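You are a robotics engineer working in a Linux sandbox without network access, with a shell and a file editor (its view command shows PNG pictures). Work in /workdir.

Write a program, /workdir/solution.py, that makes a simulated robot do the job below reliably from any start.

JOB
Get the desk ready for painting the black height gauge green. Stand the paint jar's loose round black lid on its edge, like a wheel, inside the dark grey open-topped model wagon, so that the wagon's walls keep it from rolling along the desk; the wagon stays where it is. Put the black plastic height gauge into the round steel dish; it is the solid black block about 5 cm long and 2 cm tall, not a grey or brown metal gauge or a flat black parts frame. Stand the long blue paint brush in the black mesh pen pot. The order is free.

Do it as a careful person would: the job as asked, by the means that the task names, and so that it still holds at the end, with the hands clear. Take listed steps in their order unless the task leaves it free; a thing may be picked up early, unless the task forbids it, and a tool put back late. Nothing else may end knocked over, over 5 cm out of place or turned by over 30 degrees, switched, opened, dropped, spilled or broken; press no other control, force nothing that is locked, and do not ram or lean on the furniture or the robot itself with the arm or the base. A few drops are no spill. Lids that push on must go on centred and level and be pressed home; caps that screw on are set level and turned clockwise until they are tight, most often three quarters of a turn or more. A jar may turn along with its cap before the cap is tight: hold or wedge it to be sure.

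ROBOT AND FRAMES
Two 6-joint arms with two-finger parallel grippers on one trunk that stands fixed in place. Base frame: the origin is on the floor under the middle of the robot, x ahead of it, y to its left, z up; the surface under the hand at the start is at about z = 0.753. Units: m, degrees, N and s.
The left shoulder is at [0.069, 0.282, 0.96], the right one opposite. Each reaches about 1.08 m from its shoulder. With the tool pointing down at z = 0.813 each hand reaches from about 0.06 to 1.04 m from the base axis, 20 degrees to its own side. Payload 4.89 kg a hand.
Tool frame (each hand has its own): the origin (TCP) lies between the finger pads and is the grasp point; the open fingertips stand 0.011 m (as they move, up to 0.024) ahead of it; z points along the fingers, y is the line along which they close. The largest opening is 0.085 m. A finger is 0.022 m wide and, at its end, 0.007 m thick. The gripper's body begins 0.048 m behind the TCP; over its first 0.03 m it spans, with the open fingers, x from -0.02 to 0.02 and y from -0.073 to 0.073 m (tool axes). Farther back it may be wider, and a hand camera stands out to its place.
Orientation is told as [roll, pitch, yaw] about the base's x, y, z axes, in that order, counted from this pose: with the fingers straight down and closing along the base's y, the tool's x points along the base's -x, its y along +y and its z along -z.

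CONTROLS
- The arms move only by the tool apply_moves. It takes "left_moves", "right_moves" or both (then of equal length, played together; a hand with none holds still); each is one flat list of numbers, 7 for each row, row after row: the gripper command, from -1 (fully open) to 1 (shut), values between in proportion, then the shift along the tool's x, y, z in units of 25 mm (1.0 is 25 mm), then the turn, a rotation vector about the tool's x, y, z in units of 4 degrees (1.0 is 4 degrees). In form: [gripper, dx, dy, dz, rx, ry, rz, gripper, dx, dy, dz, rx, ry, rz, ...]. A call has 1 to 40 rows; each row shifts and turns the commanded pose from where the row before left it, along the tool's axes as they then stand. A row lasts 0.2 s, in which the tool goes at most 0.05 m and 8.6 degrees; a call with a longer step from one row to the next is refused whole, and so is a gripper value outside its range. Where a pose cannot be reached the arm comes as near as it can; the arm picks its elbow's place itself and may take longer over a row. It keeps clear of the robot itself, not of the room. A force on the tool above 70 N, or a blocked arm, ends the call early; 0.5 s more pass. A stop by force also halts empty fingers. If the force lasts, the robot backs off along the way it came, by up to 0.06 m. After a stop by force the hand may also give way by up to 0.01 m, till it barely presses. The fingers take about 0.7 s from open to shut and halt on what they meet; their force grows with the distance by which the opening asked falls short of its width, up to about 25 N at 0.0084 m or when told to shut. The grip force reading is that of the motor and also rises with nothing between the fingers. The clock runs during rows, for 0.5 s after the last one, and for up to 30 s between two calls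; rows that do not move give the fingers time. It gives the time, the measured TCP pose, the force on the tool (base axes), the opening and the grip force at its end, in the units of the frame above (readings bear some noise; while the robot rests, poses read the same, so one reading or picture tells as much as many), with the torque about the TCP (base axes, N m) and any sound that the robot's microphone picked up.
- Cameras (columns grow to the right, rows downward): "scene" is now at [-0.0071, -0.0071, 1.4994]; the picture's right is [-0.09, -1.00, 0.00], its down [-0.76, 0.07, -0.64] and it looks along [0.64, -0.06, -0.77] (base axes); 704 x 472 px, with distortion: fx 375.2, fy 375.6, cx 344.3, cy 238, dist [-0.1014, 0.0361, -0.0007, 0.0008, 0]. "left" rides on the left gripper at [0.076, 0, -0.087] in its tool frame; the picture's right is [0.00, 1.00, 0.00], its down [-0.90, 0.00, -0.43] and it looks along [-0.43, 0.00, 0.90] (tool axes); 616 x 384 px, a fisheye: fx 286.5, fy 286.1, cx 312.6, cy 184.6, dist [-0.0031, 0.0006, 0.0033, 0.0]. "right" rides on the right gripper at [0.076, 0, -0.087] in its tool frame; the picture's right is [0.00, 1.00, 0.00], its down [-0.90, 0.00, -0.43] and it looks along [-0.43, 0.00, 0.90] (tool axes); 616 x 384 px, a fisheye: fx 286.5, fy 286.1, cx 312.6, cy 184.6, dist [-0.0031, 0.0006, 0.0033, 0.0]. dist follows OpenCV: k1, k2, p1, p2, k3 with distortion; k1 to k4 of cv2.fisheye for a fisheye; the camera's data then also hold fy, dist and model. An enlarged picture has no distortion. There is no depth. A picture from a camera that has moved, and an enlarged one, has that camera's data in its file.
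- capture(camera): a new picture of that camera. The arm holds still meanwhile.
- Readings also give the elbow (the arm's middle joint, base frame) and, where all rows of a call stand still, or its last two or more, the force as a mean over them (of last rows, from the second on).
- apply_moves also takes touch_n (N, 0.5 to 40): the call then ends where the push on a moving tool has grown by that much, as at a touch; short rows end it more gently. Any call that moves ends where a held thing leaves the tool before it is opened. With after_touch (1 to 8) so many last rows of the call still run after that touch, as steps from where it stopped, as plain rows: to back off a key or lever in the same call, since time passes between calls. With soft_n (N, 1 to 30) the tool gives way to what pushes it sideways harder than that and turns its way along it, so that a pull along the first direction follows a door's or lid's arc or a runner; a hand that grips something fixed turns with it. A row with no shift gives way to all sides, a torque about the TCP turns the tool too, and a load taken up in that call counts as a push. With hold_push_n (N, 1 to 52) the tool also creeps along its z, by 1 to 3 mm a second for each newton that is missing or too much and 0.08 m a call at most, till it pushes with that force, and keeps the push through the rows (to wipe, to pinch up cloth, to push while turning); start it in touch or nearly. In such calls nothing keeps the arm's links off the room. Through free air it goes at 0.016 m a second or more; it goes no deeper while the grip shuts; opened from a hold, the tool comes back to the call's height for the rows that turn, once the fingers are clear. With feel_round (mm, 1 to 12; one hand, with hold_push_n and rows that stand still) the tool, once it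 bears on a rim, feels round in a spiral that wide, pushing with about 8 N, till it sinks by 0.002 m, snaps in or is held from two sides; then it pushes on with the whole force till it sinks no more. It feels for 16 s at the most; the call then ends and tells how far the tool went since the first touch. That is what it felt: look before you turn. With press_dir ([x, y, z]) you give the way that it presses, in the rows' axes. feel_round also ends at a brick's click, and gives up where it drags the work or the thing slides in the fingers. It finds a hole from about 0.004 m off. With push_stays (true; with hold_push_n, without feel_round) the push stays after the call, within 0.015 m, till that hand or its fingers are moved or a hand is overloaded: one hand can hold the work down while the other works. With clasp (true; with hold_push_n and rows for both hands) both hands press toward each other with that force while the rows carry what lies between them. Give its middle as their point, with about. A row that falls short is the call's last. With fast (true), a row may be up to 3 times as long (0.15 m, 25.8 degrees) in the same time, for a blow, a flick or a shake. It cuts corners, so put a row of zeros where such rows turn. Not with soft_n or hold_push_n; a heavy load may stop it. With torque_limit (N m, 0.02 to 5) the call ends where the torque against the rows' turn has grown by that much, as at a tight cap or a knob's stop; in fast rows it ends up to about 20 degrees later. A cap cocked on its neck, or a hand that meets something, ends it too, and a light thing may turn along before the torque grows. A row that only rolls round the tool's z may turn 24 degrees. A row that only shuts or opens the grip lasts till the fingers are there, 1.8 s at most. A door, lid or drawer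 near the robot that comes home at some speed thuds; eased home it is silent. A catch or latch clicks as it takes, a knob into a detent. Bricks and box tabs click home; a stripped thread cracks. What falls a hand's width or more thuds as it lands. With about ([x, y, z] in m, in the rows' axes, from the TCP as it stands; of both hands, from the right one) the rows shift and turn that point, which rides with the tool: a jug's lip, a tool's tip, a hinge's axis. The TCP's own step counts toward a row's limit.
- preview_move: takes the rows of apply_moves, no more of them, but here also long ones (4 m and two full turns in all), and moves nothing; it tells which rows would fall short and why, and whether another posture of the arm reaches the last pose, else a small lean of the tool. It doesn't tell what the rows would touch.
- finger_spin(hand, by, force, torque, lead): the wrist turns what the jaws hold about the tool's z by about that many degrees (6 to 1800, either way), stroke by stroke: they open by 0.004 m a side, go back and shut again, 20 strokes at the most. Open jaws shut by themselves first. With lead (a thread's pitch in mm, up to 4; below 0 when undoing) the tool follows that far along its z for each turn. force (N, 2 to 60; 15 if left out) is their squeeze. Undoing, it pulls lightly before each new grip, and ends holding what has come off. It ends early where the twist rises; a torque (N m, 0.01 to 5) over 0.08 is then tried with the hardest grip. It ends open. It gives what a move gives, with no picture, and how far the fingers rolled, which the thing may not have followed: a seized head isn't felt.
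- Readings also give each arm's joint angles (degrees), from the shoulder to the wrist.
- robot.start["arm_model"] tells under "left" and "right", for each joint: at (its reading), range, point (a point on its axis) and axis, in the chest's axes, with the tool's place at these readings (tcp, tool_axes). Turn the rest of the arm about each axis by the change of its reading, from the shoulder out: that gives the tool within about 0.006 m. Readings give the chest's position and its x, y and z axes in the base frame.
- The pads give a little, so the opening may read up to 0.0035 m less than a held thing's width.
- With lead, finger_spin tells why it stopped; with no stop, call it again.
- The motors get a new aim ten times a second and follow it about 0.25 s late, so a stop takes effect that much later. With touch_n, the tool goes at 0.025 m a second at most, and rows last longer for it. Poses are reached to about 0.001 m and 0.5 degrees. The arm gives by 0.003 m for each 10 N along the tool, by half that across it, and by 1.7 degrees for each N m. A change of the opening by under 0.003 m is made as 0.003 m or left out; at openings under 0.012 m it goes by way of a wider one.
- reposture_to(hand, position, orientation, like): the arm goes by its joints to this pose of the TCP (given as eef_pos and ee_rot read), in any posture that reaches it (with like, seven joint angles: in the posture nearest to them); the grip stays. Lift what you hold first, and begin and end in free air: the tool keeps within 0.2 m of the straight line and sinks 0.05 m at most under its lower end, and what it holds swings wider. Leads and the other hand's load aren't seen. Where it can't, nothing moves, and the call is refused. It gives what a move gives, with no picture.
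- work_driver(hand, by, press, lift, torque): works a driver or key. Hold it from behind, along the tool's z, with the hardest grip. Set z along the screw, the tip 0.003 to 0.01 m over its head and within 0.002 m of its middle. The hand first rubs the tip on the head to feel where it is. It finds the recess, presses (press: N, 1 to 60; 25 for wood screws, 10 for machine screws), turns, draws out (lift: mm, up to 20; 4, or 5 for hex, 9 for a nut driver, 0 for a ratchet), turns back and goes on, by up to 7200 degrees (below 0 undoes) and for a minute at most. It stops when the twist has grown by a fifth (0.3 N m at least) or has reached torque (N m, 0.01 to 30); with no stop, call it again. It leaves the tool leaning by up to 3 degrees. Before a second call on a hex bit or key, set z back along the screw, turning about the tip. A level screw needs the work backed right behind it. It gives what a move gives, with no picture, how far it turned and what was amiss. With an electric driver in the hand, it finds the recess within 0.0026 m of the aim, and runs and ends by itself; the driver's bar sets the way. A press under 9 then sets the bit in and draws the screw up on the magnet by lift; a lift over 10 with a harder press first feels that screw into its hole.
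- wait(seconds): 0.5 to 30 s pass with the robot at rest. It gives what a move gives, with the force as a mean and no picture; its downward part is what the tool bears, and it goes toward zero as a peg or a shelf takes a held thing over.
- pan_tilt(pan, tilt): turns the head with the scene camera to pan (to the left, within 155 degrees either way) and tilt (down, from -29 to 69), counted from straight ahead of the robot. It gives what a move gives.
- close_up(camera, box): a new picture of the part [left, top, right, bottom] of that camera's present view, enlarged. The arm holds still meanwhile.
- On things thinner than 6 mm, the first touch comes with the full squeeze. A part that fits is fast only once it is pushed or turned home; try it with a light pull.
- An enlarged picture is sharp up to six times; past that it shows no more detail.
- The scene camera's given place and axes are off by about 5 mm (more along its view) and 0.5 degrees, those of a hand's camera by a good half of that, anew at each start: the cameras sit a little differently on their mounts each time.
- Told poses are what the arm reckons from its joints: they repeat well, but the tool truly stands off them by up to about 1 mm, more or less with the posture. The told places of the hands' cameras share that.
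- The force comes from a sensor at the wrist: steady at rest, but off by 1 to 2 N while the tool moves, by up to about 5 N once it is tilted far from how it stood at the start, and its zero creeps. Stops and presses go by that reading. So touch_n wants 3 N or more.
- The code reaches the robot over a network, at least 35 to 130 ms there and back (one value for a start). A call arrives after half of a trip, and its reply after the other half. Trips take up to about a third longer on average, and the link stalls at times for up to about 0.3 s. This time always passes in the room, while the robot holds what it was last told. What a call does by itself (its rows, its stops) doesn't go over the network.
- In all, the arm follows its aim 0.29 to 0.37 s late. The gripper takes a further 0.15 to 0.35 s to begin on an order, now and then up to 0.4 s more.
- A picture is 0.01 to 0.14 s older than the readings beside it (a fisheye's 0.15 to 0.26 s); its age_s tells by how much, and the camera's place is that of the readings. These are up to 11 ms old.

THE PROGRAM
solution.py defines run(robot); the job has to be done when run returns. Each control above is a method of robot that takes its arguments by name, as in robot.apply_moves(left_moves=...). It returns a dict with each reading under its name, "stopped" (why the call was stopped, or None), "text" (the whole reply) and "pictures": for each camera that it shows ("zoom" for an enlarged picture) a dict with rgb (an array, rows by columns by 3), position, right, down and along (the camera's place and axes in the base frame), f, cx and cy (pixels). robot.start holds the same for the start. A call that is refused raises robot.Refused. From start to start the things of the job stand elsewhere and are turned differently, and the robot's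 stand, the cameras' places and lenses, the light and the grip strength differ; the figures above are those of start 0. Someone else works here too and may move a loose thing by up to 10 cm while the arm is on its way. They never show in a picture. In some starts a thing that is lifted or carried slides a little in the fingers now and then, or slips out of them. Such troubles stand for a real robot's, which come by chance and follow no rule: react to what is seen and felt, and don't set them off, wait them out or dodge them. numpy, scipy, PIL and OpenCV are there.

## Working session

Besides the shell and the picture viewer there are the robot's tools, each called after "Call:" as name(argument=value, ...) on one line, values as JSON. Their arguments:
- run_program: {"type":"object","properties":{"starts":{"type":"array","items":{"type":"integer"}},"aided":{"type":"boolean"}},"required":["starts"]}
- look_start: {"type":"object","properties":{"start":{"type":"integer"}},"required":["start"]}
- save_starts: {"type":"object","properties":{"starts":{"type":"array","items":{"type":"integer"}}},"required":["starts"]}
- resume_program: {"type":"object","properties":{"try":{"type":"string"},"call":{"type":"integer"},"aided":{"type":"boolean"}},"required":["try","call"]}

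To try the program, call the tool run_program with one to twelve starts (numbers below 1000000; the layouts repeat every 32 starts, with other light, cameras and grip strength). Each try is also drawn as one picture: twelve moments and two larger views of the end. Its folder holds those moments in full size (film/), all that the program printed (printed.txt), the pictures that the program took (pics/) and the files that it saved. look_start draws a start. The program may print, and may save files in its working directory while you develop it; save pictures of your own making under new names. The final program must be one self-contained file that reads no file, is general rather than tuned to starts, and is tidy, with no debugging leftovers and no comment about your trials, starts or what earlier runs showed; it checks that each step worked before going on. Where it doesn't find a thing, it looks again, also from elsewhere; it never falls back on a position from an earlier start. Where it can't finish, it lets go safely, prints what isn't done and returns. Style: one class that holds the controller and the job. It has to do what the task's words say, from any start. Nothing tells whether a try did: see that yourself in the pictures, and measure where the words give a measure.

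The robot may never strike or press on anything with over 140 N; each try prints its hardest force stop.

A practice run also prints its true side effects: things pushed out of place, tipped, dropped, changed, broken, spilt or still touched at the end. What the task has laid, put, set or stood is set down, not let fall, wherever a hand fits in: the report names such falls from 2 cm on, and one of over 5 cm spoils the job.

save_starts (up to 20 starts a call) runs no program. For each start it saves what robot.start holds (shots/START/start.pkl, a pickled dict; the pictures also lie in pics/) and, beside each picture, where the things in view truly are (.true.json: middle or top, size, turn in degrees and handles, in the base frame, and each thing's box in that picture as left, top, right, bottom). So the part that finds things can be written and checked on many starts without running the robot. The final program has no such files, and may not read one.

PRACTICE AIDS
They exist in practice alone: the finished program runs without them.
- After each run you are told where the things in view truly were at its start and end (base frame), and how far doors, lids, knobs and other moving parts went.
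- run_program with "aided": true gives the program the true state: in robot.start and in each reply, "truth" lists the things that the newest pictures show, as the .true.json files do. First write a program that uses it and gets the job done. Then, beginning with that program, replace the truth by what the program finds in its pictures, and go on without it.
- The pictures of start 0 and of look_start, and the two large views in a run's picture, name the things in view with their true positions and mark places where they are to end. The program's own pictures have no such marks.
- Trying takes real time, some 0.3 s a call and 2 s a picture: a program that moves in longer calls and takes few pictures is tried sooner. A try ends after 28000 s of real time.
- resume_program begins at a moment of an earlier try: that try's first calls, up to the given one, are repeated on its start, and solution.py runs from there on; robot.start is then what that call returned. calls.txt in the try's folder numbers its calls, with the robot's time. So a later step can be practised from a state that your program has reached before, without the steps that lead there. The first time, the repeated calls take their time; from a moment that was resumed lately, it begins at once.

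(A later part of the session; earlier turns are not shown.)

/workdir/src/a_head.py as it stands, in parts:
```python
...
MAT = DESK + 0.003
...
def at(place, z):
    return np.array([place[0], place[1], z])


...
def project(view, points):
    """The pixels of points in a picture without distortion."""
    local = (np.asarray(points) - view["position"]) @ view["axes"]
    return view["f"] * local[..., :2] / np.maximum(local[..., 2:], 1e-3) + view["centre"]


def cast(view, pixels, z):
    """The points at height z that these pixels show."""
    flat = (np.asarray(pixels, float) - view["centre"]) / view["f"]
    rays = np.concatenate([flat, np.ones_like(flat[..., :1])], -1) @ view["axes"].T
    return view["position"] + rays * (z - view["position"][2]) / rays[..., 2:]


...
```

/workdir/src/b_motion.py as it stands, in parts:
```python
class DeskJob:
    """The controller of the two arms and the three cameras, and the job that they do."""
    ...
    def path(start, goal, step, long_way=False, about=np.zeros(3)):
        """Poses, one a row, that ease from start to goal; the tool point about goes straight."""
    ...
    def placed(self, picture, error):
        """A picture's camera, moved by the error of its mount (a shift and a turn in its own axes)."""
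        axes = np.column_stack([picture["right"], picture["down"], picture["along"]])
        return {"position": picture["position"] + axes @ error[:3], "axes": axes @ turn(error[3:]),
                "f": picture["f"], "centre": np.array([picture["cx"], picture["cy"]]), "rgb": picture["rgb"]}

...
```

View /workdir/view/a.png

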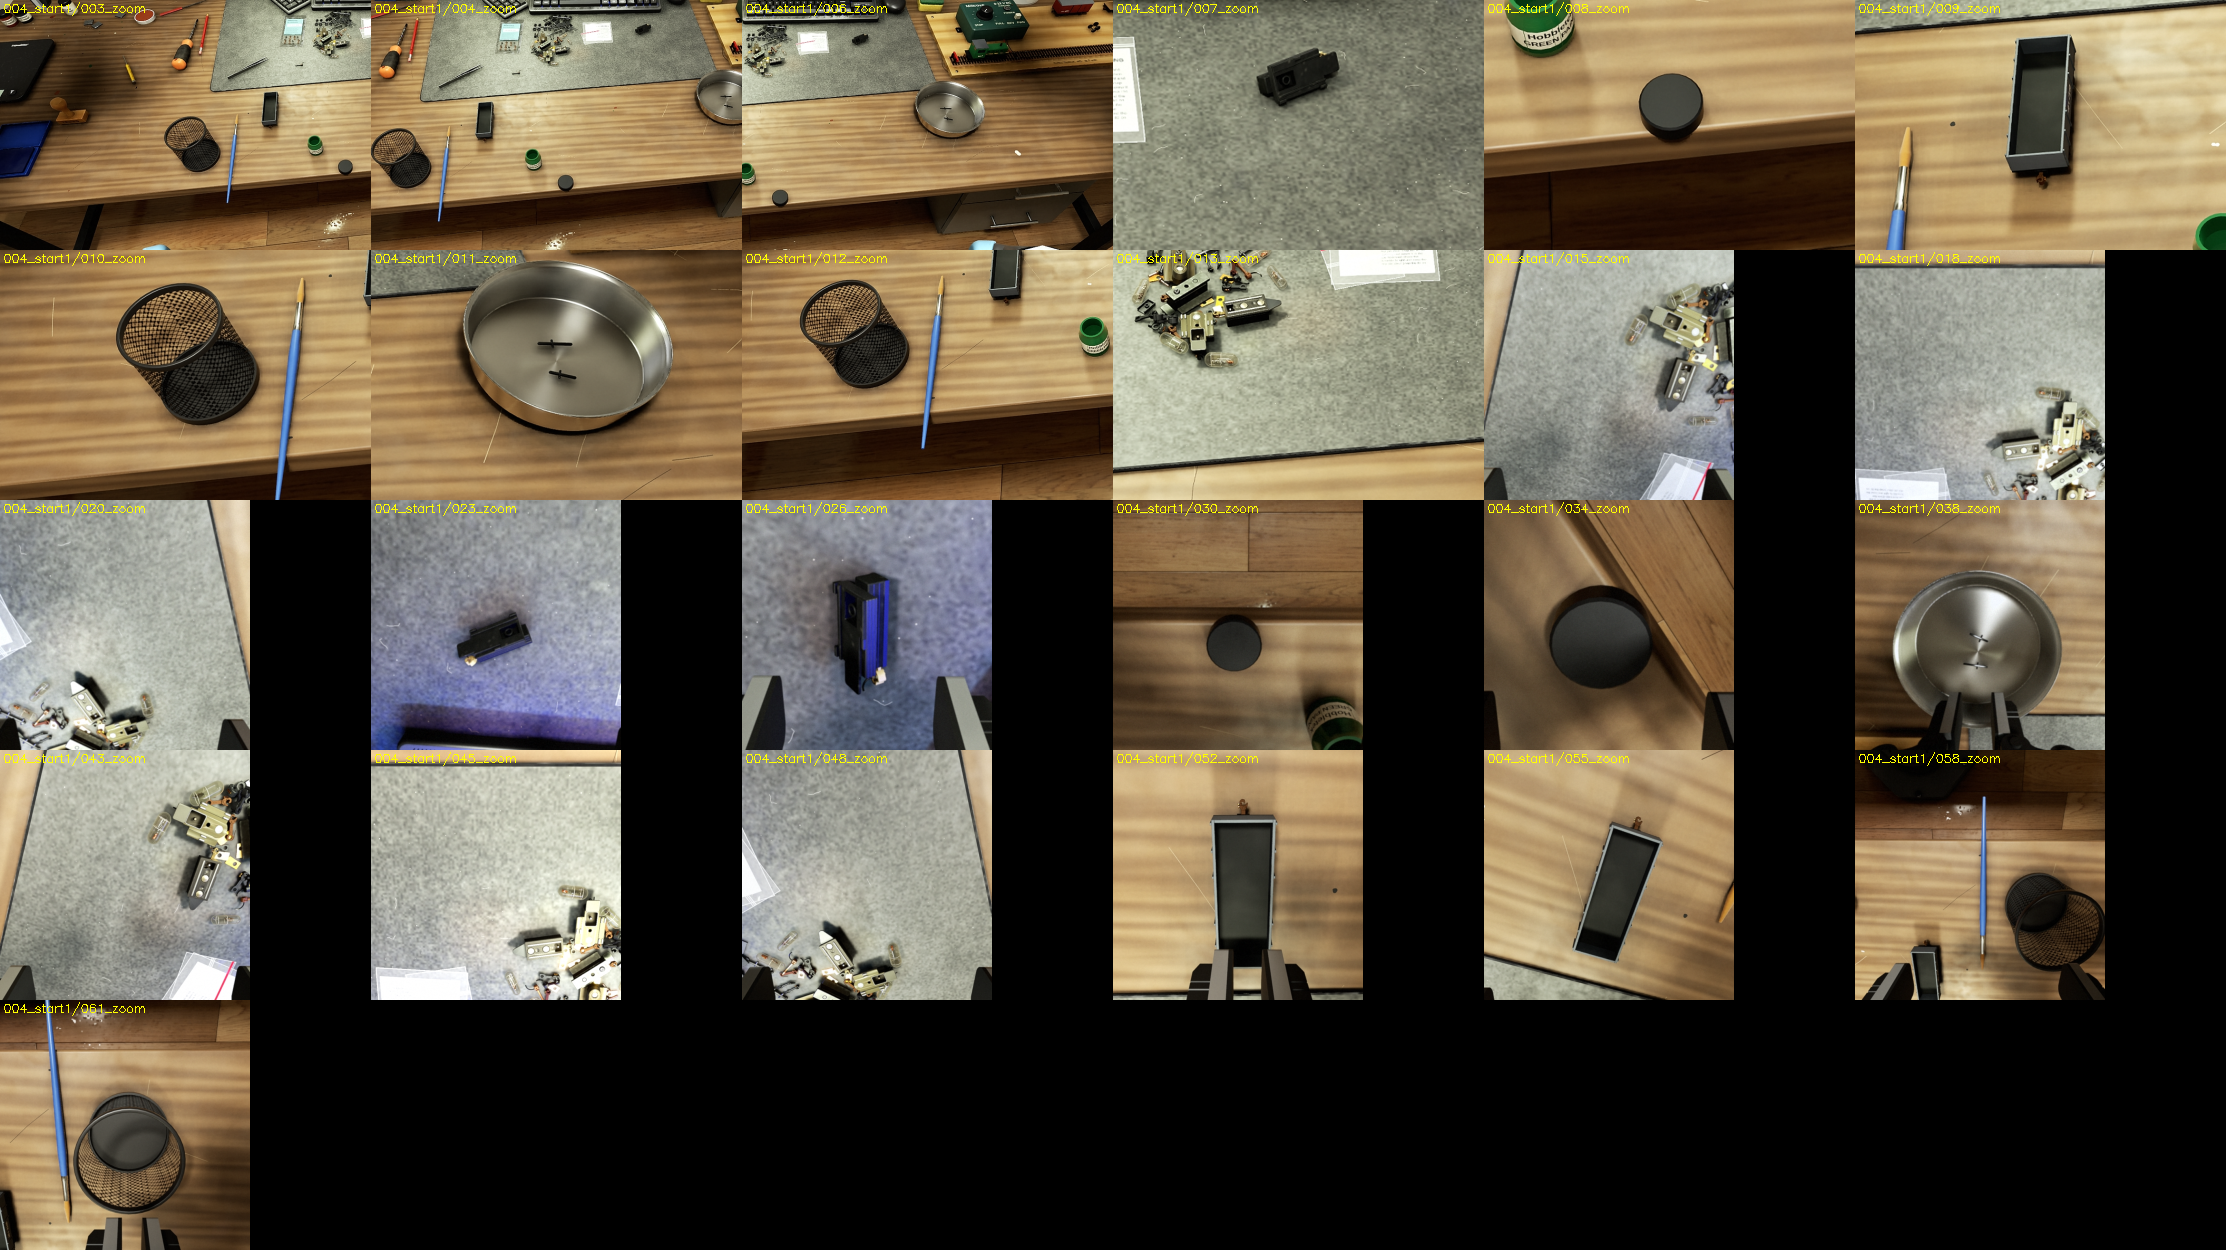

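Call:
run_program(starts=[0,2,4,5,7,10,12,13,14,15,17,19], aided=true)

```text
start 0: the program ran to its end; ended at 73 s after 52 calls; force stops 0; side effects: none; picture: runs/005_start0/film.png
truly, at the start (base frame, m): green paint lid middle [0.382, 0.0, 0.755], turned -90.0 degrees; open wagon floor top [0.597, 0.081, 0.765], turned -3.0 degrees; black height gauge middle [0.72, -0.07, 0.763], turned 57.0 degrees; dish top [0.504, -0.324, 0.764], turned -31.0 degrees; art brush middle [0.475, 0.19, 0.755], turned -165.0 degrees; pen pot middle [0.517, 0.343, 0.799], turned -153.0 degrees; tweezers middle [0.703, 0.234, 0.757], turned -58.0 degrees; tweezers leg middle [0.705, 0.239, 0.757], turned to -0.0 degrees (shut 0.0, open 5.0); sprue offcut middle [0.502, -0.309, 0.765], turned -11.0 degrees; desk lamp head middle [0.966, 0.179, 1.17], turned to -0.0 degrees (shut -25.0, open 50.0); sprue offcut middle [0.505, -0.339, 0.765], turned 4.0 degrees; steel parts dish middle [0.504, -0.324, 0.771], turned -31.0 degrees; cross screwdriver middle [0.82, 0.41, 0.765], turned -4.0 degrees; open wagon middle [0.597, 0.081, 0.767], turned -3.0 degrees; model shunter middle [0.71, -0.535, 0.794], turned -90.0 degrees; small screwdriver middle [0.74, 0.555, 0.754], turned 28.0 degrees
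truly, at the end (base frame, m): green paint lid middle [0.382, 0.0, 0.755], turned -90.0 degrees; open wagon floor top [0.597, 0.081, 0.765], turned -3.0 degrees; black height gauge middle [0.72, -0.07, 0.763], turned 57.0 degrees; dish top [0.504, -0.324, 0.764], turned -31.0 degrees; art brush middle [0.475, 0.19, 0.755], turned -165.0 degrees; pen pot middle [0.517, 0.343, 0.799], turned -153.0 degrees; sprue offcut middle [0.505, -0.339, 0.765], turned 4.0 degrees
truly, parts that move: tweezers leg turns from 0 (shut) to 5 (open) degrees: -0 at the start, -0 to -0 on the way, -0 at the end; desk lamp head turns from -25 (shut) to 50 (open) degrees: -0 at the start, -0 to -0 on the way, -0 at the end; speed knob turns from 0 (shut) to 270 (open) degrees: 0 at the start, 0 to 0 on the way, 0 at the end; keyboard forward arrow key slides from 0 (shut) to 4 (open) mm: -0 at the start, -0 to -0 on the way, -0 at the end

start 2: the program ran to its end; ended at 76 s after 52 calls; force stops 0; side effects: none; picture: runs/005_start2/film.png
truly, at the start (base frame, m): green paint lid middle [0.382, 0.0, 0.755], turned -90.0 degrees; open wagon floor top [0.483, 0.132, 0.765], turned -180.0 degrees; black height gauge middle [0.801, -0.231, 0.763], turned 116.0 degrees; dish top [0.504, -0.298, 0.764], turned -14.0 degrees; art brush middle [0.51, 0.446, 0.755], turned 8.0 degrees; pen pot middle [0.472, 0.253, 0.799], turned 9.0 degrees; tweezers middle [0.703, 0.234, 0.757], turned -58.0 degrees; tweezers leg middle [0.705, 0.239, 0.757], turned to -0.0 degrees (shut 0.0, open 5.0); cross screwdriver middle [0.82, 0.41, 0.765], turned -4.0 degrees; small screwdriver middle [0.74, 0.555, 0.754], turned 28.0 degrees; green paint jar middle [0.438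, -0.094, 0.77], turned -59.0 degrees; sprue offcut middle [0.497, -0.284, 0.765], turned 6.0 degrees; steel parts dish middle [0.504, -0.298, 0.771], turned -14.0 degrees; sprue offcut middle [0.509, -0.312, 0.765], turned 21.0 degrees; rubber stamp middle [0.585, 0.64, 0.788], turned -90.0 degrees; pencil middle [0.86, 0.375, 0.754], turned 1.0 degrees
truly, at the end (base frame, m): green paint lid middle [0.382, 0.0, 0.755], turned -90.0 degrees; open wagon floor top [0.483, 0.132, 0.765], turned -180.0 degrees; black height gauge middle [0.801, -0.231, 0.763], turned 116.0 degrees; dish top [0.504, -0.298, 0.764], turned -14.0 degrees; art brush middle [0.51, 0.446, 0.755], turned 8.0 degrees; pen pot middle [0.472, 0.253, 0.799], turned 9.0 degrees
truly, parts that move: tweezers leg turns from 0 (shut) to 5 (open) degrees: -0 at the start, -0 to -0 on the way, -0 at the end; keyboard back arrow key slides from 0 (shut) to 4 (open) mm: -0 at the start, -0 to -0 on the way, -0 at the end; keyboard second ctrl key slides from 0 (shut) to 4 (open) mm: -0 at the start, -0 to -0 on the way, -0 at the end; keyboard down arrow key slides from 0 (shut) to 4 (open) mm: -0 at the start, -0 to -0 on the way, -0 at the end; keyboard menu key slides from 0 (shut) to 4 (open) mm: -0 at the start, -0 to -0 on the way, -0 at the end; keyboard forward arrow key slides from 0 (shut) to 4 (open) mm: -0 at the start, -0 to -0 on the way, -0 at the end; keyboard fn key slides from 0 (shut) to 4 (open) mm: -0 at the start, -0 to -0 on the way, -0 at the end; keyboard up arrow key slides from 0 (shut) to 4 (open) mm: -0 at the start, -0 to -0 on the way, -0 at the end

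start 4: the program ran to its end; ended at 80 s after 52 calls; force stops 0; side effects: none; picture: runs/005_start4/film.png
truly, at the start (base frame, m): green paint lid middle [0.332, -0.05, 0.755], turned -90.0 degrees; open wagon floor top [0.462, -0.093, 0.765], turned -59.0 degrees; black height gauge middle [0.615, -0.205, 0.763], turned 62.0 degrees; dish top [0.503, -0.529, 0.764], turned -14.0 degrees; art brush middle [0.354, 0.354, 0.755], turned -72.0 degrees; pen pot middle [0.562, 0.433, 0.799], turned -13.0 degrees; open wagon middle [0.462, -0.093, 0.767], turned -59.0 degrees; steel parts dish middle [0.503, -0.529, 0.771], turned -14.0 degrees; desk lamp head middle [0.916, 0.129, 1.17], turned to -0.0 degrees (shut -25.0, open 50.0); tweezers middle [0.653, 0.184, 0.757], turned -58.0 degrees; model shunter middle [0.66, -0.585, 0.794], turned -90.0 degrees; green paint jar middle [0.564, -0.03, 0.77], turned 126.0 degrees; tweezers leg middle [0.655, 0.189, 0.757], turned to -0.0 degrees (shut 0.0, open 5.0); zip bag middle [0.763, -0.152, 0.754], its own corners [[0.736, -0.129, 0.753], [0.744, -0.181, 0.754], [0.789, -0.174, 0.754], [0.782, -0.122, 0.753]], 100% lying open; leaflet bag middle [0.782, -0.169, 0.753], its own corners [[0.742, -0.127, 0.753], [0.737, -0.205, 0.753], [0.821, -0.21, 0.753], [0.826, -0.132, 0.753]], 100% lying open
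truly, at the end (base frame, m): green paint lid middle [0.332, -0.05, 0.755], turned -90.0 degrees; open wagon floor top [0.462, -0.093, 0.765], turned -59.0 degrees; black height gauge middle [0.615, -0.205, 0.763], turned 62.0 degrees; dish top [0.503, -0.529, 0.764], turned -14.0 degrees; art brush middle [0.354, 0.354, 0.755], turned -72.0 degrees; pen pot middle [0.562, 0.433, 0.799], turned -13.0 degrees
truly, parts that move: desk lamp head turns from -25 (shut) to 50 (open) degrees: -0 at the start, -0 to -0 on the way, -0 at the end; tweezers leg turns from 0 (shut) to 5 (open) degrees: -0 at the start, -0 to -0 on the way, -0 at the end; speed knob turns from 0 (shut) to 270 (open) degrees: 0 at the start, 0 to 0 on the way, 0 at the end; direction slider slides from 0 (shut) to 18 (open) mm: 18 at the start, 18 to 18 on the way, 18 at the end; throttle power key slides from 0 (shut) to 2 (open) mm: -0 at the start, -0 to -0 on the way, -0 at the end; keyboard forward arrow key slides from 0 (shut) to 4 (open) mm: -0 at the start, -0 to -0 on the way, -0 at the end; keyboard down arrow key slides from 0 (shut) to 4 (open) mm: -0 at the start, -0 to -0 on the way, -0 at the end; keyboard back arrow key slides from 0 (shut) to 4 (open) mm: -0 at the start, -0 to -0 on the way, -0 at the end

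start 5: the program ran to its end; ended at 78 s after 55 calls; force stops 0; side effects: none; picture: runs/005_start5/film.png
truly, at the start (base frame, m): green paint lid middle [0.382, 0.0, 0.755], turned -90.0 degrees; open wagon floor top [0.451, 0.251, 0.765], turned 40.0 degrees; black height gauge middle [0.772, -0.2, 0.763], turned 101.0 degrees; dish top [0.502, -0.324, 0.764], turned 132.0 degrees; art brush middle [0.434, 0.357, 0.755], turned -22.0 degrees; pen pot middle [0.582, 0.272, 0.799], turned -95.0 degrees; open wagon middle [0.451, 0.251, 0.767], turned 40.0 degrees; sprue offcut middle [0.506, -0.31, 0.765], turned 167.0 degrees; green paint jar middle [0.599, 0.062, 0.77], turned -51.0 degrees; steel parts dish middle [0.502, -0.324, 0.771], turned 132.0 degrees; tweezers middle [0.703, 0.234, 0.757], turned -58.0 degrees; tweezers leg middle [0.705, 0.239, 0.757], turned to -0.0 degrees (shut 0.0, open 5.0); studded height gauge middle [0.766, -0.016, 0.759], turned -82.0 degrees; scratched height gauge middle [0.745, 0.019, 0.759], turned 180.0 degrees; zip bag middle [0.813, -0.102, 0.754], its own corners [[0.786, -0.079, 0.753], [0.794, -0.131, 0.754], [0.839, -0.124, 0.754], [0.832, -0.073, 0.753]], 100% lying open; grey height gauge middle [0.786, 0.026, 0.76], turned -53.0 degrees
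truly, at the end (base frame, m): green paint lid middle [0.382, 0.0, 0.755], turned -90.0 degrees; open wagon floor top [0.451, 0.251, 0.765], turned 40.0 degrees; black height gauge middle [0.772, -0.2, 0.763], turned 101.0 degrees; dish top [0.502, -0.324, 0.764], turned 132.0 degrees; art brush middle [0.434, 0.357, 0.755], turned -22.0 degrees; pen pot middle [0.582, 0.272, 0.799], turned -95.0 degrees
truly, parts that move: tweezers leg turns from 0 (shut) to 5 (open) degrees: -0 at the start, -0 to -0 on the way, -0 at the end; keyboard second ctrl key slides from 0 (shut) to 4 (open) mm: -0 at the start, -0 to -0 on the way, -0 at the end; keyboard menu key slides from 0 (shut) to 4 (open) mm: -0 at the start, -0 to -0 on the way, -0 at the end; keyboard back arrow key slides from 0 (shut) to 4 (open) mm: -0 at the start, -0 to -0 on the way, -0 at the end; keyboard fn key slides from 0 (shut) to 4 (open) mm: -0 at the start, -0 to -0 on the way, -0 at the end; keyboard down arrow key slides from 0 (shut) to 4 (open) mm: -0 at the start, -0 to -0 on the way, -0 at the end; keyboard second alt key slides from 0 (shut) to 4 (open) mm: -0 at the start, -0 to -0 on the way, -0 at the end; keyboard forward arrow key slides from 0 (shut) to 4 (open) mm: -0 at the start, -0 to -0 on the way, -0 at the end

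start 7: the program ran to its end; ended at 83 s after 55 calls; force stops 0; side effects: none; picture: runs/005_start7/film.png
truly, at the start (base frame, m): green paint lid middle [0.432, 0.05, 0.755], turned -90.0 degrees; open wagon floor top [0.613, 0.12, 0.765], turned -172.0 degrees; black height gauge middle [0.774, -0.186, 0.763], turned 34.0 degrees; dish top [0.499, -0.392, 0.764], turned -55.0 degrees; art brush middle [0.512, 0.13, 0.755], turned -86.0 degrees; pen pot middle [0.625, 0.413, 0.799], turned -25.0 degrees; green paint jar middle [0.468, -0.143, 0.77], turned -43.0 degrees; steel parts dish middle [0.499, -0.392, 0.771], turned -55.0 degrees; sprue offcut middle [0.494, -0.406, 0.765], turned -20.0 degrees; model shunter middle [0.76, -0.485, 0.794], turned -90.0 degrees; open wagon middle [0.613, 0.12, 0.767], turned -172.0 degrees; zip bag middle [0.863, -0.052, 0.754], its own corners [[0.836, -0.029, 0.753], [0.844, -0.081, 0.754], [0.889, -0.074, 0.754], [0.882, -0.023, 0.753]], 100% lying open; leaflet bag middle [0.882, -0.069, 0.753], its own corners [[0.842, -0.027, 0.753], [0.837, -0.105, 0.753], [0.921, -0.11, 0.753], [0.926, -0.033, 0.753]], 100% lying open
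truly, at the end (base frame, m): green paint lid middle [0.432, 0.05, 0.755], turned -90.0 degrees; open wagon floor top [0.613, 0.12, 0.765], turned -172.0 degrees; black height gauge middle [0.774, -0.186, 0.763], turned 34.0 degrees; dish top [0.499, -0.392, 0.764], turned -55.0 degrees; art brush middle [0.512, 0.13, 0.755], turned -86.0 degrees; pen pot middle [0.625, 0.413, 0.799], turned -25.0 degrees; steel parts dish middle [0.499, -0.392, 0.771], turned -55.0 degrees
truly, parts that move: keyboard back arrow key slides from 0 (shut) to 4 (open) mm: -0 at the start, -0 to -0 on the way, -0 at the end; keyboard down arrow key slides from 0 (shut) to 4 (open) mm: -0 at the start, -0 to -0 on the way, -0 at the end; keyboard second ctrl key slides from 0 (shut) to 4 (open) mm: -0 at the start, -0 to -0 on the way, -0 at the end; keyboard forward arrow key slides from 0 (shut) to 4 (open) mm: -0 at the start, -0 to -0 on the way, -0 at the end; keyboard menu key slides from 0 (shut) to 4 (open) mm: -0 at the start, -0 to -0 on the way, -0 at the end; keyboard fn key slides from 0 (shut) to 4 (open) mm: -0 at the start, -0 to -0 on the way, -0 at the end; keyboard up arrow key slides from 0 (shut) to 4 (open) mm: -0 at the start, -0 to -0 on the way, -0 at the end; keyboard second shift key slides from 0 (shut) to 4 (open) mm: -0 at the start, -0 to -0 on the way, -0 at the end

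start 10: the program ran to its end; ended at 79 s after 55 calls; force stops 0; side effects: none; picture: runs/005_start10/film.png
truly, at the start (base frame, m): green paint lid middle [0.432, 0.0, 0.755], turned -90.0 degrees; open wagon floor top [0.507, -0.077, 0.765], turned 3.0 degrees; black height gauge middle [0.875, -0.232, 0.763], turned -170.0 degrees; dish top [0.578, -0.511, 0.764], turned 92.0 degrees; art brush middle [0.576, 0.166, 0.755], turned -128.0 degrees; pen pot middle [0.656, 0.385, 0.799], turned -41.0 degrees; green paint jar middle [0.62, -0.278, 0.77], turned 137.0 degrees; open wagon middle [0.507, -0.077, 0.767], turned 3.0 degrees; tweezers middle [0.753, 0.234, 0.757], turned -58.0 degrees; tweezers leg middle [0.755, 0.239, 0.757], turned to -0.0 degrees (shut 0.0, open 5.0)
truly, at the end (base frame, m): green paint lid middle [0.432, 0.0, 0.755], turned -90.0 degrees; open wagon floor top [0.507, -0.077, 0.765], turned 3.0 degrees; black height gauge middle [0.875, -0.232, 0.763], turned -170.0 degrees; dish top [0.578, -0.511, 0.764], turned 92.0 degrees; art brush middle [0.576, 0.166, 0.755], turned -128.0 degrees; pen pot middle [0.656, 0.385, 0.799], turned -41.0 degrees
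truly, parts that move: tweezers leg turns from 0 (shut) to 5 (open) degrees: -0 at the start, -0 to -0 on the way, -0 at the end; keyboard back arrow key slides from 0 (shut) to 4 (open) mm: -0 at the start, -0 to -0 on the way, -0 at the end; keyboard second ctrl key slides from 0 (shut) to 4 (open) mm: -0 at the start, -0 to -0 on the way, -0 at the end; keyboard down arrow key slides from 0 (shut) to 4 (open) mm: -0 at the start, -0 to -0 on the way, -0 at the end; keyboard menu key slides from 0 (shut) to 4 (open) mm: -0 at the start, -0 to -0 on the way, -0 at the end; keyboard forward arrow key slides from 0 (shut) to 4 (open) mm: -0 at the start, -0 to -0 on the way, -0 at the end; keyboard fn key slides from 0 (shut) to 4 (open) mm: -0 at the start, -0 to -0 on the way, -0 at the end; keyboard second shift key slides from 0 (shut) to 4 (open) mm: -0 at the start, -0 to -0 on the way, -0 at the end

start 12: the program ran to its end; ended at 76 s after 55 calls; force stops 0; side effects: none; picture: runs/005_start12/film.png
truly, at the start (base frame, m): green paint lid middle [0.432, 0.05, 0.755], turned -90.0 degrees; open wagon floor top [0.458, 0.16, 0.765], turned -143.0 degrees; black height gauge middle [0.731, -0.013, 0.763], turned -136.0 degrees; dish top [0.535, -0.454, 0.764], turned -161.0 degrees; art brush middle [0.482, 0.466, 0.755], turned -152.0 degrees; pen pot middle [0.61, 0.39, 0.799], turned -109.0 degrees; green paint jar middle [0.613, -0.218, 0.77], turned 41.0 degrees; open wagon middle [0.458, 0.16, 0.767], turned -143.0 degrees; tweezers middle [0.753, 0.284, 0.757], turned -58.0 degrees; tweezers leg middle [0.755, 0.289, 0.757], turned to -0.0 degrees (shut 0.0, open 5.0); studded height gauge middle [0.816, 0.034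, 0.759], turned -82.0 degrees; rubber stamp middle [0.635, 0.69, 0.788], turned -90.0 degrees; scratched height gauge middle [0.795, 0.069, 0.759], turned 180.0 degrees
truly, at the end (base frame, m): green paint lid middle [0.432, 0.05, 0.755], turned -90.0 degrees; open wagon floor top [0.458, 0.16, 0.765], turned -143.0 degrees; black height gauge middle [0.731, -0.013, 0.763], turned -136.0 degrees; dish top [0.535, -0.454, 0.764], turned -161.0 degrees; art brush middle [0.482, 0.466, 0.755], turned -152.0 degrees; pen pot middle [0.61, 0.39, 0.799], turned -109.0 degrees
truly, parts that move: tweezers leg turns from 0 (shut) to 5 (open) degrees: -0 at the start, -0 to -0 on the way, -0 at the end; speed knob turns from 0 (shut) to 270 (open) degrees: 0 at the start, 0 to 0 on the way, 0 at the end; direction slider slides from 0 (shut) to 18 (open) mm: 18 at the start, 18 to 18 on the way, 18 at the end; throttle power key slides from 0 (shut) to 2 (open) mm: -0 at the start, -0 to -0 on the way, -0 at the end; ink pad lid turns from 0 (shut) to 178 (open) degrees: 178 at the start, 178 to 178 on the way, 178 at the end

start 13: the program ran to its end; ended at 73 s after 52 calls; force stops 0; side effects: none; picture: runs/005_start13/film.png
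truly, at the start (base frame, m): green paint lid middle [0.382, 0.0, 0.755], turned -90.0 degrees; open wagon floor top [0.589, -0.095, 0.765], turned -116.0 degrees; black height gauge middle [0.664, -0.182, 0.763], turned -35.0 degrees; dish top [0.508, -0.286, 0.764], turned -84.0 degrees; art brush middle [0.545, 0.142, 0.755], turned -74.0 degrees; pen pot middle [0.475, 0.331, 0.799], turned -17.0 degrees; steel parts dish middle [0.508, -0.286, 0.771], turned -84.0 degrees; green paint jar middle [0.446, -0.124, 0.77], turned 138.0 degrees; open wagon middle [0.589, -0.095, 0.767], turned -116.0 degrees; tweezers middle [0.703, 0.234, 0.757], turned -58.0 degrees; desk lamp head middle [0.966, 0.179, 1.17], turned to -0.0 degrees (shut -25.0, open 50.0); tweezers leg middle [0.705, 0.239, 0.757], turned to -0.0 degrees (shut 0.0, open 5.0)
truly, at the end (base frame, m): green paint lid middle [0.382, 0.0, 0.755], turned -90.0 degrees; open wagon floor top [0.589, -0.095, 0.765], turned -116.0 degrees; black height gauge middle [0.664, -0.182, 0.763], turned -35.0 degrees; dish top [0.508, -0.286, 0.764], turned -84.0 degrees; art brush middle [0.545, 0.142, 0.755], turned -74.0 degrees; pen pot middle [0.475, 0.331, 0.799], turned -17.0 degrees
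truly, parts that move: desk lamp head turns from -25 (shut) to 50 (open) degrees: -0 at the start, -0 to -0 on the way, -0 at the end; tweezers leg turns from 0 (shut) to 5 (open) degrees: -0 at the start, -0 to -0 on the way, -0 at the end; keyboard menu key slides from 0 (shut) to 4 (open) mm: -0 at the start, -0 to -0 on the way, -0 at the end; keyboard forward arrow key slides from 0 (shut) to 4 (open) mm: -0 at the start, -0 to -0 on the way, -0 at the end; speed knob turns from 0 (shut) to 270 (open) degrees: 0 at the start, 0 to 0 on the way, 0 at the end

start 14: the program ran to its end; ended at 85 s after 55 calls; force stops 0; side effects: none; picture: runs/005_start14/film.png
truly, at the start (base frame, m): green paint lid middle [0.382, 0.05, 0.755], turned -90.0 degrees; open wagon floor top [0.566, 0.179, 0.765], turned 93.0 degrees; black height gauge middle [0.662, 0.052, 0.763], turned -22.0 degrees; dish top [0.579, -0.459, 0.764], turned 92.0 degrees; art brush middle [0.477, 0.104, 0.755], turned -89.0 degrees; pen pot middle [0.625, 0.464, 0.799], turned -132.0 degrees; cross screwdriver middle [0.82, 0.46, 0.765], turned -4.0 degrees; tweezers middle [0.703, 0.284, 0.757], turned -58.0 degrees; tweezers leg middle [0.705, 0.289, 0.757], turned to -0.0 degrees (shut 0.0, open 5.0); desk lamp head middle [0.966, 0.229, 1.17], turned to -0.0 degrees (shut -25.0, open 50.0); pencil middle [0.86, 0.425, 0.754], turned 1.0 degrees; small screwdriver middle [0.74, 0.605, 0.754], turned 28.0 degrees; green paint jar middle [0.483, -0.073, 0.77], turned 25.0 degrees; open wagon middle [0.566, 0.179, 0.767], turned 93.0 degrees; rubber stamp middle [0.585, 0.69, 0.788], turned -90.0 degrees; blister pack middle [0.843, 0.169, 0.756], turned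 -96.0 degrees
truly, at the end (base frame, m): green paint lid middle [0.382, 0.05, 0.755], turned -90.0 degrees; open wagon floor top [0.566, 0.179, 0.765], turned 93.0 degrees; black height gauge middle [0.662, 0.052, 0.763], turned -22.0 degrees; dish top [0.579, -0.459, 0.764], turned 92.0 degrees; art brush middle [0.477, 0.104, 0.755], turned -89.0 degrees; pen pot middle [0.625, 0.464, 0.799], turned -132.0 degrees
truly, parts that move: tweezers leg turns from 0 (shut) to 5 (open) degrees: -0 at the start, -0 to -0 on the way, -0 at the end; desk lamp head turns from -25 (shut) to 50 (open) degrees: -0 at the start, -0 to -0 on the way, -0 at the end; speed knob turns from 0 (shut) to 270 (open) degrees: 0 at the start, 0 to 0 on the way, 0 at the end; direction slider slides from 0 (shut) to 18 (open) mm: 18 at the start, 18 to 18 on the way, 18 at the end; throttle power key slides from 0 (shut) to 2 (open) mm: -0 at the start, -0 to -0 on the way, -0 at the end; keyboard forward arrow key slides from 0 (shut) to 4 (open) mm: -0 at the start, -0 to -0 on the way, -0 at the end; keyboard down arrow key slides from 0 (shut) to 4 (open) mm: -0 at the start, -0 to -0 on the way, -0 at the end; model shunter axle turns from 0 (shut) to 360 (open) degrees: 0 at the start, 0 to 0 on the way, 0 at the end

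start 15: the program ran to its end; ended at 75 s after 52 calls; force stops 0; side effects: none; picture: runs/005_start15/film.png
truly, at the start (base frame, m): green paint lid middle [0.382, 0.0, 0.755], turned -90.0 degrees; open wagon floor top [0.46, 0.005, 0.765], turned 54.0 degrees; black height gauge middle [0.791, -0.179, 0.763], turned 178.0 degrees; dish top [0.48, -0.501, 0.764], turned 133.0 degrees; art brush middle [0.615, 0.343, 0.755], turned -175.0 degrees; pen pot middle [0.57, 0.179, 0.799], turned -96.0 degrees; green paint jar middle [0.499, -0.315, 0.77], turned -174.0 degrees; tweezers middle [0.703, 0.234, 0.757], turned -58.0 degrees; tweezers leg middle [0.705, 0.239, 0.757], turned to -0.0 degrees (shut 0.0, open 5.0); sprue offcut middle [0.483, -0.487, 0.765], turned 168.0 degrees; cross screwdriver middle [0.82, 0.41, 0.765], turned -4.0 degrees; steel parts dish middle [0.48, -0.501, 0.771], turned 133.0 degrees; model shunter middle [0.71, -0.535, 0.794], turned -90.0 degrees; open wagon middle [0.46, 0.005, 0.767], turned 54.0 degrees; zip bag middle [0.813, -0.102, 0.754], its own corners [[0.786, -0.079, 0.753], [0.794, -0.131, 0.754], [0.839, -0.124, 0.754], [0.832, -0.073, 0.753]], 100% lying open; pencil middle [0.86, 0.375, 0.754], turned 1.0 degrees
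truly, at the end (base frame, m): green paint lid middle [0.382, 0.0, 0.755], turned -90.0 degrees; open wagon floor top [0.46, 0.005, 0.765], turned 54.0 degrees; black height gauge middle [0.791, -0.179, 0.763], turned 178.0 degrees; dish top [0.48, -0.501, 0.764], turned 133.0 degrees; art brush middle [0.615, 0.343, 0.755], turned -175.0 degrees; pen pot middle [0.57, 0.179, 0.799], turned -96.0 degrees
truly, parts that move: tweezers leg turns from 0 (shut) to 5 (open) degrees: -0 at the start, -0 to -0 on the way, -0 at the end; keyboard menu key slides from 0 (shut) to 4 (open) mm: -0 at the start, -0 to -0 on the way, -0 at the end; keyboard fn key slides from 0 (shut) to 4 (open) mm: -0 at the start, -0 to -0 on the way, -0 at the end; keyboard second ctrl key slides from 0 (shut) to 4 (open) mm: -0 at the start, -0 to -0 on the way, -0 at the end; keyboard second alt key slides from 0 (shut) to 4 (open) mm: -0 at the start, -0 to -0 on the way, -0 at the end; keyboard back arrow key slides from 0 (shut) to 4 (open) mm: -0 at the start, -0 to -0 on the way, -0 at the end; keyboard second shift key slides from 0 (shut) to 4 (open) mm: -0 at the start, -0 to -0 on the way, -0 at the end; keyboard slash key slides from 0 (shut) to 4 (open) mm: -0 at the start, -0 to -0 on the way, -0 at the end

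start 17: the program ran to its end; ended at 79 s after 52 calls; force stops 0; side effects: none; picture: runs/005_start17/film.png
truly, at the start (base frame, m): green paint lid middle [0.382, 0.0, 0.755], turned -90.0 degrees; open wagon floor top [0.456, -0.16, 0.765], turned 102.0 degrees; black height gauge middle [0.742, -0.246, 0.763], turned -128.0 degrees; dish top [0.447, -0.376, 0.764], turned -13.0 degrees; art brush middle [0.437, 0.374, 0.755], turned -160.0 degrees; pen pot middle [0.454, 0.136, 0.799], turned 122.0 degrees; tweezers middle [0.703, 0.234, 0.757], turned -58.0 degrees; tweezers leg middle [0.705, 0.239, 0.757], turned to -0.0 degrees (shut 0.0, open 5.0); sprue offcut middle [0.44, -0.362, 0.765], turned 7.0 degrees; open wagon middle [0.456, -0.16, 0.767], turned 102.0 degrees; steel parts dish middle [0.447, -0.376, 0.771], turned -13.0 degrees; sprue offcut middle [0.452, -0.39, 0.765], turned 22.0 degrees; scratched height gauge middle [0.745, 0.019, 0.759], turned 180.0 degrees; green paint jar middle [0.465, -0.027, 0.77], turned -151.0 degrees; blister pack middle [0.843, 0.119, 0.756], turned -96.0 degrees; grey height gauge middle [0.786, 0.026, 0.76], turned -53.0 degrees
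truly, at the end (base frame, m): green paint lid middle [0.382, 0.0, 0.755], turned -90.0 degrees; open wagon floor top [0.456, -0.16, 0.765], turned 102.0 degrees; black height gauge middle [0.742, -0.246, 0.763], turned -128.0 degrees; dish top [0.447, -0.376, 0.764], turned -13.0 degrees; art brush middle [0.437, 0.374, 0.755], turned -160.0 degrees; pen pot middle [0.454, 0.136, 0.799], turned 122.0 degrees; sprue offcut middle [0.452, -0.39, 0.765], turned 22.0 degrees; sprue offcut middle [0.44, -0.362, 0.765], turned 7.0 degrees; steel parts dish middle [0.447, -0.376, 0.771], turned -13.0 degrees
truly, parts that move: tweezers leg turns from 0 (shut) to 5 (open) degrees: -0 at the start, -0 to -0 on the way, -0 at the end; keyboard down arrow key slides from 0 (shut) to 4 (open) mm: -0 at the start, -0 to -0 on the way, -0 at the end; keyboard back arrow key slides from 0 (shut) to 4 (open) mm: -0 at the start, -0 to -0 on the way, -0 at the end; keyboard forward arrow key slides from 0 (shut) to 4 (open) mm: -0 at the start, -0 to -0 on the way, -0 at the end; keyboard second ctrl key slides from 0 (shut) to 4 (open) mm: -0 at the start, -0 to -0 on the way, -0 at the end; keyboard menu key slides from 0 (shut) to 4 (open) mm: -0 at the start, -0 to -0 on the way, -0 at the end; keyboard up arrow key slides from 0 (shut) to 4 (open) mm: -0 at the start, -0 to -0 on the way, -0 at the end; keyboard fn key slides from 0 (shut) to 4 (open) mm: -0 at the start, -0 to -0 on the way, -0 at the end

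start 19: the program ran to its end; ended at 73 s after 52 calls; force stops 0; side effects: none; picture: runs/005_start19/film.png
truly, at the start (base frame, m): green paint lid middle [0.382, 0.0, 0.755], turned -90.0 degrees; open wagon floor top [0.584, 0.174, 0.765], turned -33.0 degrees; black height gauge middle [0.728, -0.237, 0.763], turned -146.0 degrees; dish top [0.457, -0.427, 0.764], turned -34.0 degrees; art brush middle [0.432, 0.218, 0.755], turned 58.0 degrees; pen pot middle [0.522, 0.499, 0.799], turned -31.0 degrees; tweezers middle [0.703, 0.234, 0.757], turned -58.0 degrees; open wagon middle [0.584, 0.174, 0.767], turned -33.0 degrees; tweezers leg middle [0.705, 0.239, 0.757], turned to -0.0 degrees (shut 0.0, open 5.0); desk lamp head middle [0.966, 0.179, 1.17], turned to -0.0 degrees (shut -25.0, open 50.0); green paint jar middle [0.51, -0.107, 0.77], turned -134.0 degrees; sprue offcut middle [0.455, -0.412, 0.765], turned -14.0 degrees; steel parts dish middle [0.457, -0.427, 0.771], turned -34.0 degrees; sprue offcut middle [0.457, -0.442, 0.765], turned 1.0 degrees; cross screwdriver middle [0.82, 0.41, 0.765], turned -4.0 degrees; model shunter middle [0.71, -0.535, 0.794], turned -90.0 degrees
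truly, at the end (base frame, m): green paint lid middle [0.382, 0.0, 0.755], turned -90.0 degrees; open wagon floor top [0.584, 0.174, 0.765], turned -33.0 degrees; black height gauge middle [0.728, -0.237, 0.763], turned -146.0 degrees; dish top [0.457, -0.427, 0.764], turned -34.0 degrees; art brush middle [0.432, 0.218, 0.755], turned 58.0 degrees; pen pot middle [0.522, 0.499, 0.799], turned -31.0 degrees; sprue offcut middle [0.455, -0.412, 0.765], turned -14.0 degrees; sprue offcut middle [0.457, -0.442, 0.765], turned 1.0 degrees; steel parts dish middle [0.457, -0.427, 0.771], turned -34.0 degrees
truly, parts that move: tweezers leg turns from 0 (shut) to 5 (open) degrees: -0 at the start, -0 to -0 on the way, -0 at the end; desk lamp head turns from -25 (shut) to 50 (open) degrees: -0 at the start, -0 to -0 on the way, -0 at the end; keyboard back arrow key slides from 0 (shut) to 4 (open) mm: -0 at the start, -0 to -0 on the way, -0 at the end; keyboard down arrow key slides from 0 (shut) to 4 (open) mm: -0 at the start, -0 to -0 on the way, -0 at the end; keyboard second ctrl key slides from 0 (shut) to 4 (open) mm: -0 at the start, -0 to -0 on the way, -0 at the end; keyboard forward arrow key slides from 0 (shut) to 4 (open) mm: -0 at the start, -0 to -0 on the way, -0 at the end; keyboard menu key slides from 0 (shut) to 4 (open) mm: -0 at the start, -0 to -0 on the way, -0 at the end; keyboard fn key slides from 0 (shut) to 4 (open) mm: -0 at the start, -0 to -0 on the way, -0 at the end
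```

```bash
cd /workdir; cat > src/c_calib.py <<'E'
    @staticmethod
    def overhead(view, centre, reach, z, scale):
        """A view as seen from straight above on the plane z: the picture, what of it is valid,
        and the place of its first pixel. Its columns run along x and its rows along y."""
        size = np.ceil(2 * np.broadcast_to(reach, 2) / scale).astype(int)
        origin = at(np.asarray(centre)[:2] - (size - 1) * scale / 2, z)
        plane = np.column_stack([[scale, 0, 0], [0, scale, 0], origin - view["position"]])
        lens = np.array([[view["f"], 0, view["centre"][0]], [0, view["f"], view["centre"][1]], [0, 0, 1]])
        mapping, flags = lens @ view["axes"].T @ plane, cv2.INTER_LINEAR | cv2.WARP_INVERSE_MAP
        shrink = view["f"] * scale / np.linalg.norm(at(centre, z) - view["position"])
        rgb = cv2.GaussianBlur(view["rgb"].astype(np.float32), (0, 0), max(0.4 * shrink, 0.5))
        picture = cv2.warpPerspective(rgb, mapping, tuple(size), flags=flags, borderMode=cv2.BORDER_REPLICATE)
        valid = cv2.warpPerspective(np.ones(rgb.shape[:2], np.float32), mapping, tuple(size), flags=flags) > 0.99
        return picture, valid, origin

    def matches(self, first, second, spot):
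        """Pixels at which two views show the same bits of the mat round a spot."""
        scale, half, search = 0.0005, 20, 44
        grains = []
        for view in (first, second):
            picture, valid, origin = self.overhead(view, spot, 0.11, MAT, scale)
            grey = np.log(picture.mean(2) + 10)
            grain = cv2.GaussianBlur(grey, (0, 0), 1.2) - cv2.GaussianBlur(grey, (0, 0), 5)
            grains.append((np.clip(grain, -0.06, 0.06), valid))
        (grain, valid), (other, other_valid) = grains
        pairs, wide = [], half + search
        for row, column in itertools.product(range(wide, len(grain) - wide, 26), repeat=2):
            patch = np.s_[row - half:row + half + 1, column - half:column + half + 1]
            if not (valid[patch].all() and other_valid[patch].all()):
                continue
            around = other[row - wide:row + wide + 1, column - wide:column + wide + 1]
            score = cv2.matchTemplate(around, grain[patch], cv2.TM_CCOEFF_NORMED)
            _, best, _, (x, y) = cv2.minMaxLoc(score)
            if best > 0.6 and 0 < x < 2 * search and 0 < y < 2 * search:
                fine = [(c - a) / (2 * (2 * b - a - c) + 1e-9) for a, b, c in (score[y, x - 1:x + 2], score[y - 1:y + 2, x])]
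                pairs.append([[column, row, 0], [column + x - search + fine[0], row + y - search + fine[1], 0]])
        points = origin + scale * np.array(pairs).reshape(-1, 2, 3)
        return project(first, points[:, 0]), project(second, points[:, 1])

    def solve_mounts(self, shots, spot):
        """Sets the errors of the cameras' mounts so that all their pictures of the mat agree."""
        cameras = list(self.mount_error)
        spread = np.array([[0.003] * 3 + [0.005] * 3] * 2 + [[0.005] * 3 + [0.009] * 3])
        told = [self.placed(picture, np.zeros(6)) for _, picture in shots]
        pairs = [(a, b, *self.matches(told[a], told[b], spot)) for a, b in itertools.combinations(range(len(told)), 2)]
        pairs = [pair for pair in pairs if len(pair[2]) >= 8]

        def misfit(errors):
            errors = errors.reshape(3, 6)
            views = [self.placed(picture, (errors * spread)[cameras.index(camera)]) for camera, picture in shots]
            gaps = [(cast(views[a], here, MAT) - cast(views[b], there, MAT))[:, :2] for a, b, here, there in pairs]
            return np.concatenate([np.ravel(gap) / 0.001 for gap in gaps] + [errors.ravel() * 0.7])

        errors = np.zeros(18)
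        for loss in ("soft_l1", "cauchy"):
            errors = optimize.least_squares(misfit, errors, loss=loss).x
        self.mount_error = dict(zip(cameras, errors.reshape(3, 6) * spread))
        return len(pairs), [len(p[2]) for p in pairs], np.median(np.abs(misfit(errors)))

E
cat > dev/lib.py <<'E'
import glob,pickle,os,sys,time,re
import numpy as np, cv2
np.set_printoptions(precision=4,suppress=True,linewidth=200)
src=''.join(open(f).read() for f in sorted(glob.glob('/workdir/src/*.py')))
exec(compile(src,'sol','exec'),globals())
class FR:
    def __init__(s,n): s.start=pickle.load(open(f'/workdir/shots/{n%32}/start.pkl','rb'))
def sets(only=None):
    for d in sorted(glob.glob('/workdir/runs/00[45]_start*'),key=lambda d:int(d.split('start')[1])):
        n=int(d.split('start')[1])
        if only and n not in only: continue
        T,data=pickle.load(open(d+'/data.pkl','rb'))
        j=DeskJob(FR(n))
        if os.path.exists(d+'/cal.pkl'): j.mount_error=pickle.load(open(d+'/cal.pkl','rb'))
        yield n,d,j,T,data
def C(T,n): return np.array(T[n].get('centre',T[n].get('top')))
def mont(ims,cols,out):
    h=max(i.shape[0] for i in ims); w=max(i.shape[1] for i in ims)
    ims=[np.clip(i,0,255).astype(np.uint8) for i in ims]
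    ims=[np.dstack([i]*3) if i.ndim==2 else i for i in ims]
    ims=[np.pad(i,((0,h-i.shape[0]+2),(0,w-i.shape[1]+2),(0,0))) for i in ims]
    while len(ims)%cols: ims.append(np.zeros_like(ims[0]))
    cv2.imwrite('/workdir/view/'+out,np.vstack([np.hstack(ims[k:k+cols]) for k in range(0,len(ims),cols)])[...,::-1])
E
cat > dev/t_cal.py <<'E'
from lib import *
for n,d,j,T,data in sets():
    shots=[(c,p) for tag,c,p,_,_ in data if tag=='cal']
    spot=np.array([C(T,'green paint lid')[0]+0.34,C(T,'green paint lid')[1]-0.05,MAT])
    t=time.time(); r=j.solve_mounts(shots,spot)
    print(n,r[0],min(r[1]),max(r[1]),round(r[2],2),round(time.time()-t,1),*[(np.round(e[:3]*1000,1),np.round(np.degrees(e[3:]),2)) for e in j.mount_error.values()],sep=' ')
    pickle.dump(j.mount_error,open(d+'/cal.pkl','wb'))
E
cd dev; python3 t_cal.py | sed 's/array//g'
```

```text
0 21 99 142 0.18 1.5 (([ 0.1, -1.7,  2.6]), ([ 0.  ,  0.09, -0.11])) (([-0.6,  0.3,  2.1]), ([ 0.25, -0.08, -0.19])) (([0.3, 0.1, 4.1]), ([-0.16,  0.21, -0.19]))
1 21 107 142 0.22 3.1 (([-65. ,  39.9,  20.7]), ([ -0.13,  26.6 , -58.27])) (([-65.8,  39.8,  21.2]), ([  0.7 ,  27.83, -58.02])) (([ 642.9, -365.3,  265.8]), ([ -0.39, -38.15, -51.71]))
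2 21 107 143 0.31 1.8 (([11.1,  3.5, -2.3]), ([ 0.56, -2.83,  6.44])) (([ 7.6, -3. ,  4.7]), ([-0.23, -3.06,  6.43])) (([-92.7,  -5.4,  10.5]), ([-0.25,  3.99,  5.22]))
4 21 99 142 0.17 1.3 (([-1.6, -1. ,  0.3]), ([-0.01,  0.12, -0.21])) (([-2.3, -3.7, -3.2]), ([-0.23, -0.06, -0.31])) (([-4.6,  0.9, -6.5]), ([-0.29, -0.17, -0.32]))
5 21 113 142 0.31 1.3 (([-3.6, -0.4,  2.6]), ([ 0.04,  0.51, -0.07])) (([-1.4,  0.1,  0.6]), ([-0.08, -0.27, -0.69])) (([ 9.1, -2.5, 10.9]), ([-0.04, -0.25, -1.18]))
7 21 108 142 0.08 1.6 (([ 9.2, -0.6, -0.8]), ([ 0.17, -3.77,  7.29])) (([12.2,  1.3,  1.9]), ([-0.03, -3.83,  7.5 ])) (([-113.4,   -5.6,   -7.7]), ([0.05, 4.7 , 6.84]))
10 21 107 142 0.36 1.3 (([ 2.4, -2.8, -0.3]), ([-0.3 ,  0.02, -0.41])) (([-0.1,  0.9, -4.4]), ([ 0.25,  0.19, -0.68])) (([-0.7,  1.7,  5. ]), ([-0.22, -0.63,  0.12]))
12 21 92 142 0.25 1.9 (([19.4,  3.7, -4.4]), ([ 0.45, -5.71, 12.22])) (([14.7,  5.8, -0.3]), ([ 0.07, -6.12, 12.16])) (([-186.6,  -11.8,    7.3]), ([-0.38,  8.31, 10.84]))
13 21 103 142 0.36 1.4 (([ 2.6, -3.6, -2.3]), ([-0.3 , -0.05,  0.09])) (([-0.6,  4.1, -3.1]), ([0.47, 0.09, 0.16])) (([-3.3, -4.2, -5.2]), ([-0.23, -0.13, -0.34]))
14 21 107 142 0.14 1.3 (([-1.4,  0.4,  3.6]), ([-0.24,  0.21, -0.11])) (([-1.2,  0.5,  5.4]), ([-0.23, -0.13,  0.  ])) (([ 2.7, -2.1, -0.5]), ([-0.5 ,  0.22, -0.21]))
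15 21 109 141 0.19 2.6 (([-43.4,  12.4,  13.3]), ([ -0.49,  15.74, -33.11])) (([-48.3,  13.7,   9.8]), ([ -0.27,  16.24, -32.45])) (([ 434.9, -116.8,   74.7]), ([  0.01, -18.74, -30.61]))
17 21 109 142 0.16 1.6 (([13.7,  5.9, -1.2]), ([ 0.39, -4.65,  9.21])) (([12.6,  0.7,  6.4]), ([ 0.02, -4.12,  9.49])) (([-126.2,   -1.3,    0.7]), ([0.  , 5.61, 8.52]))
19 21 111 143 0.36 1.4 (([-4.5, -0.4, -0.6]), ([-0.24,  0.19,  0.24])) (([-0.6,  2.1,  0.9]), ([0.37, 0.14, 0.09])) (([ 1.1, -5.5,  6.1]), ([-0.41,  0.15,  0.5 ]))
```

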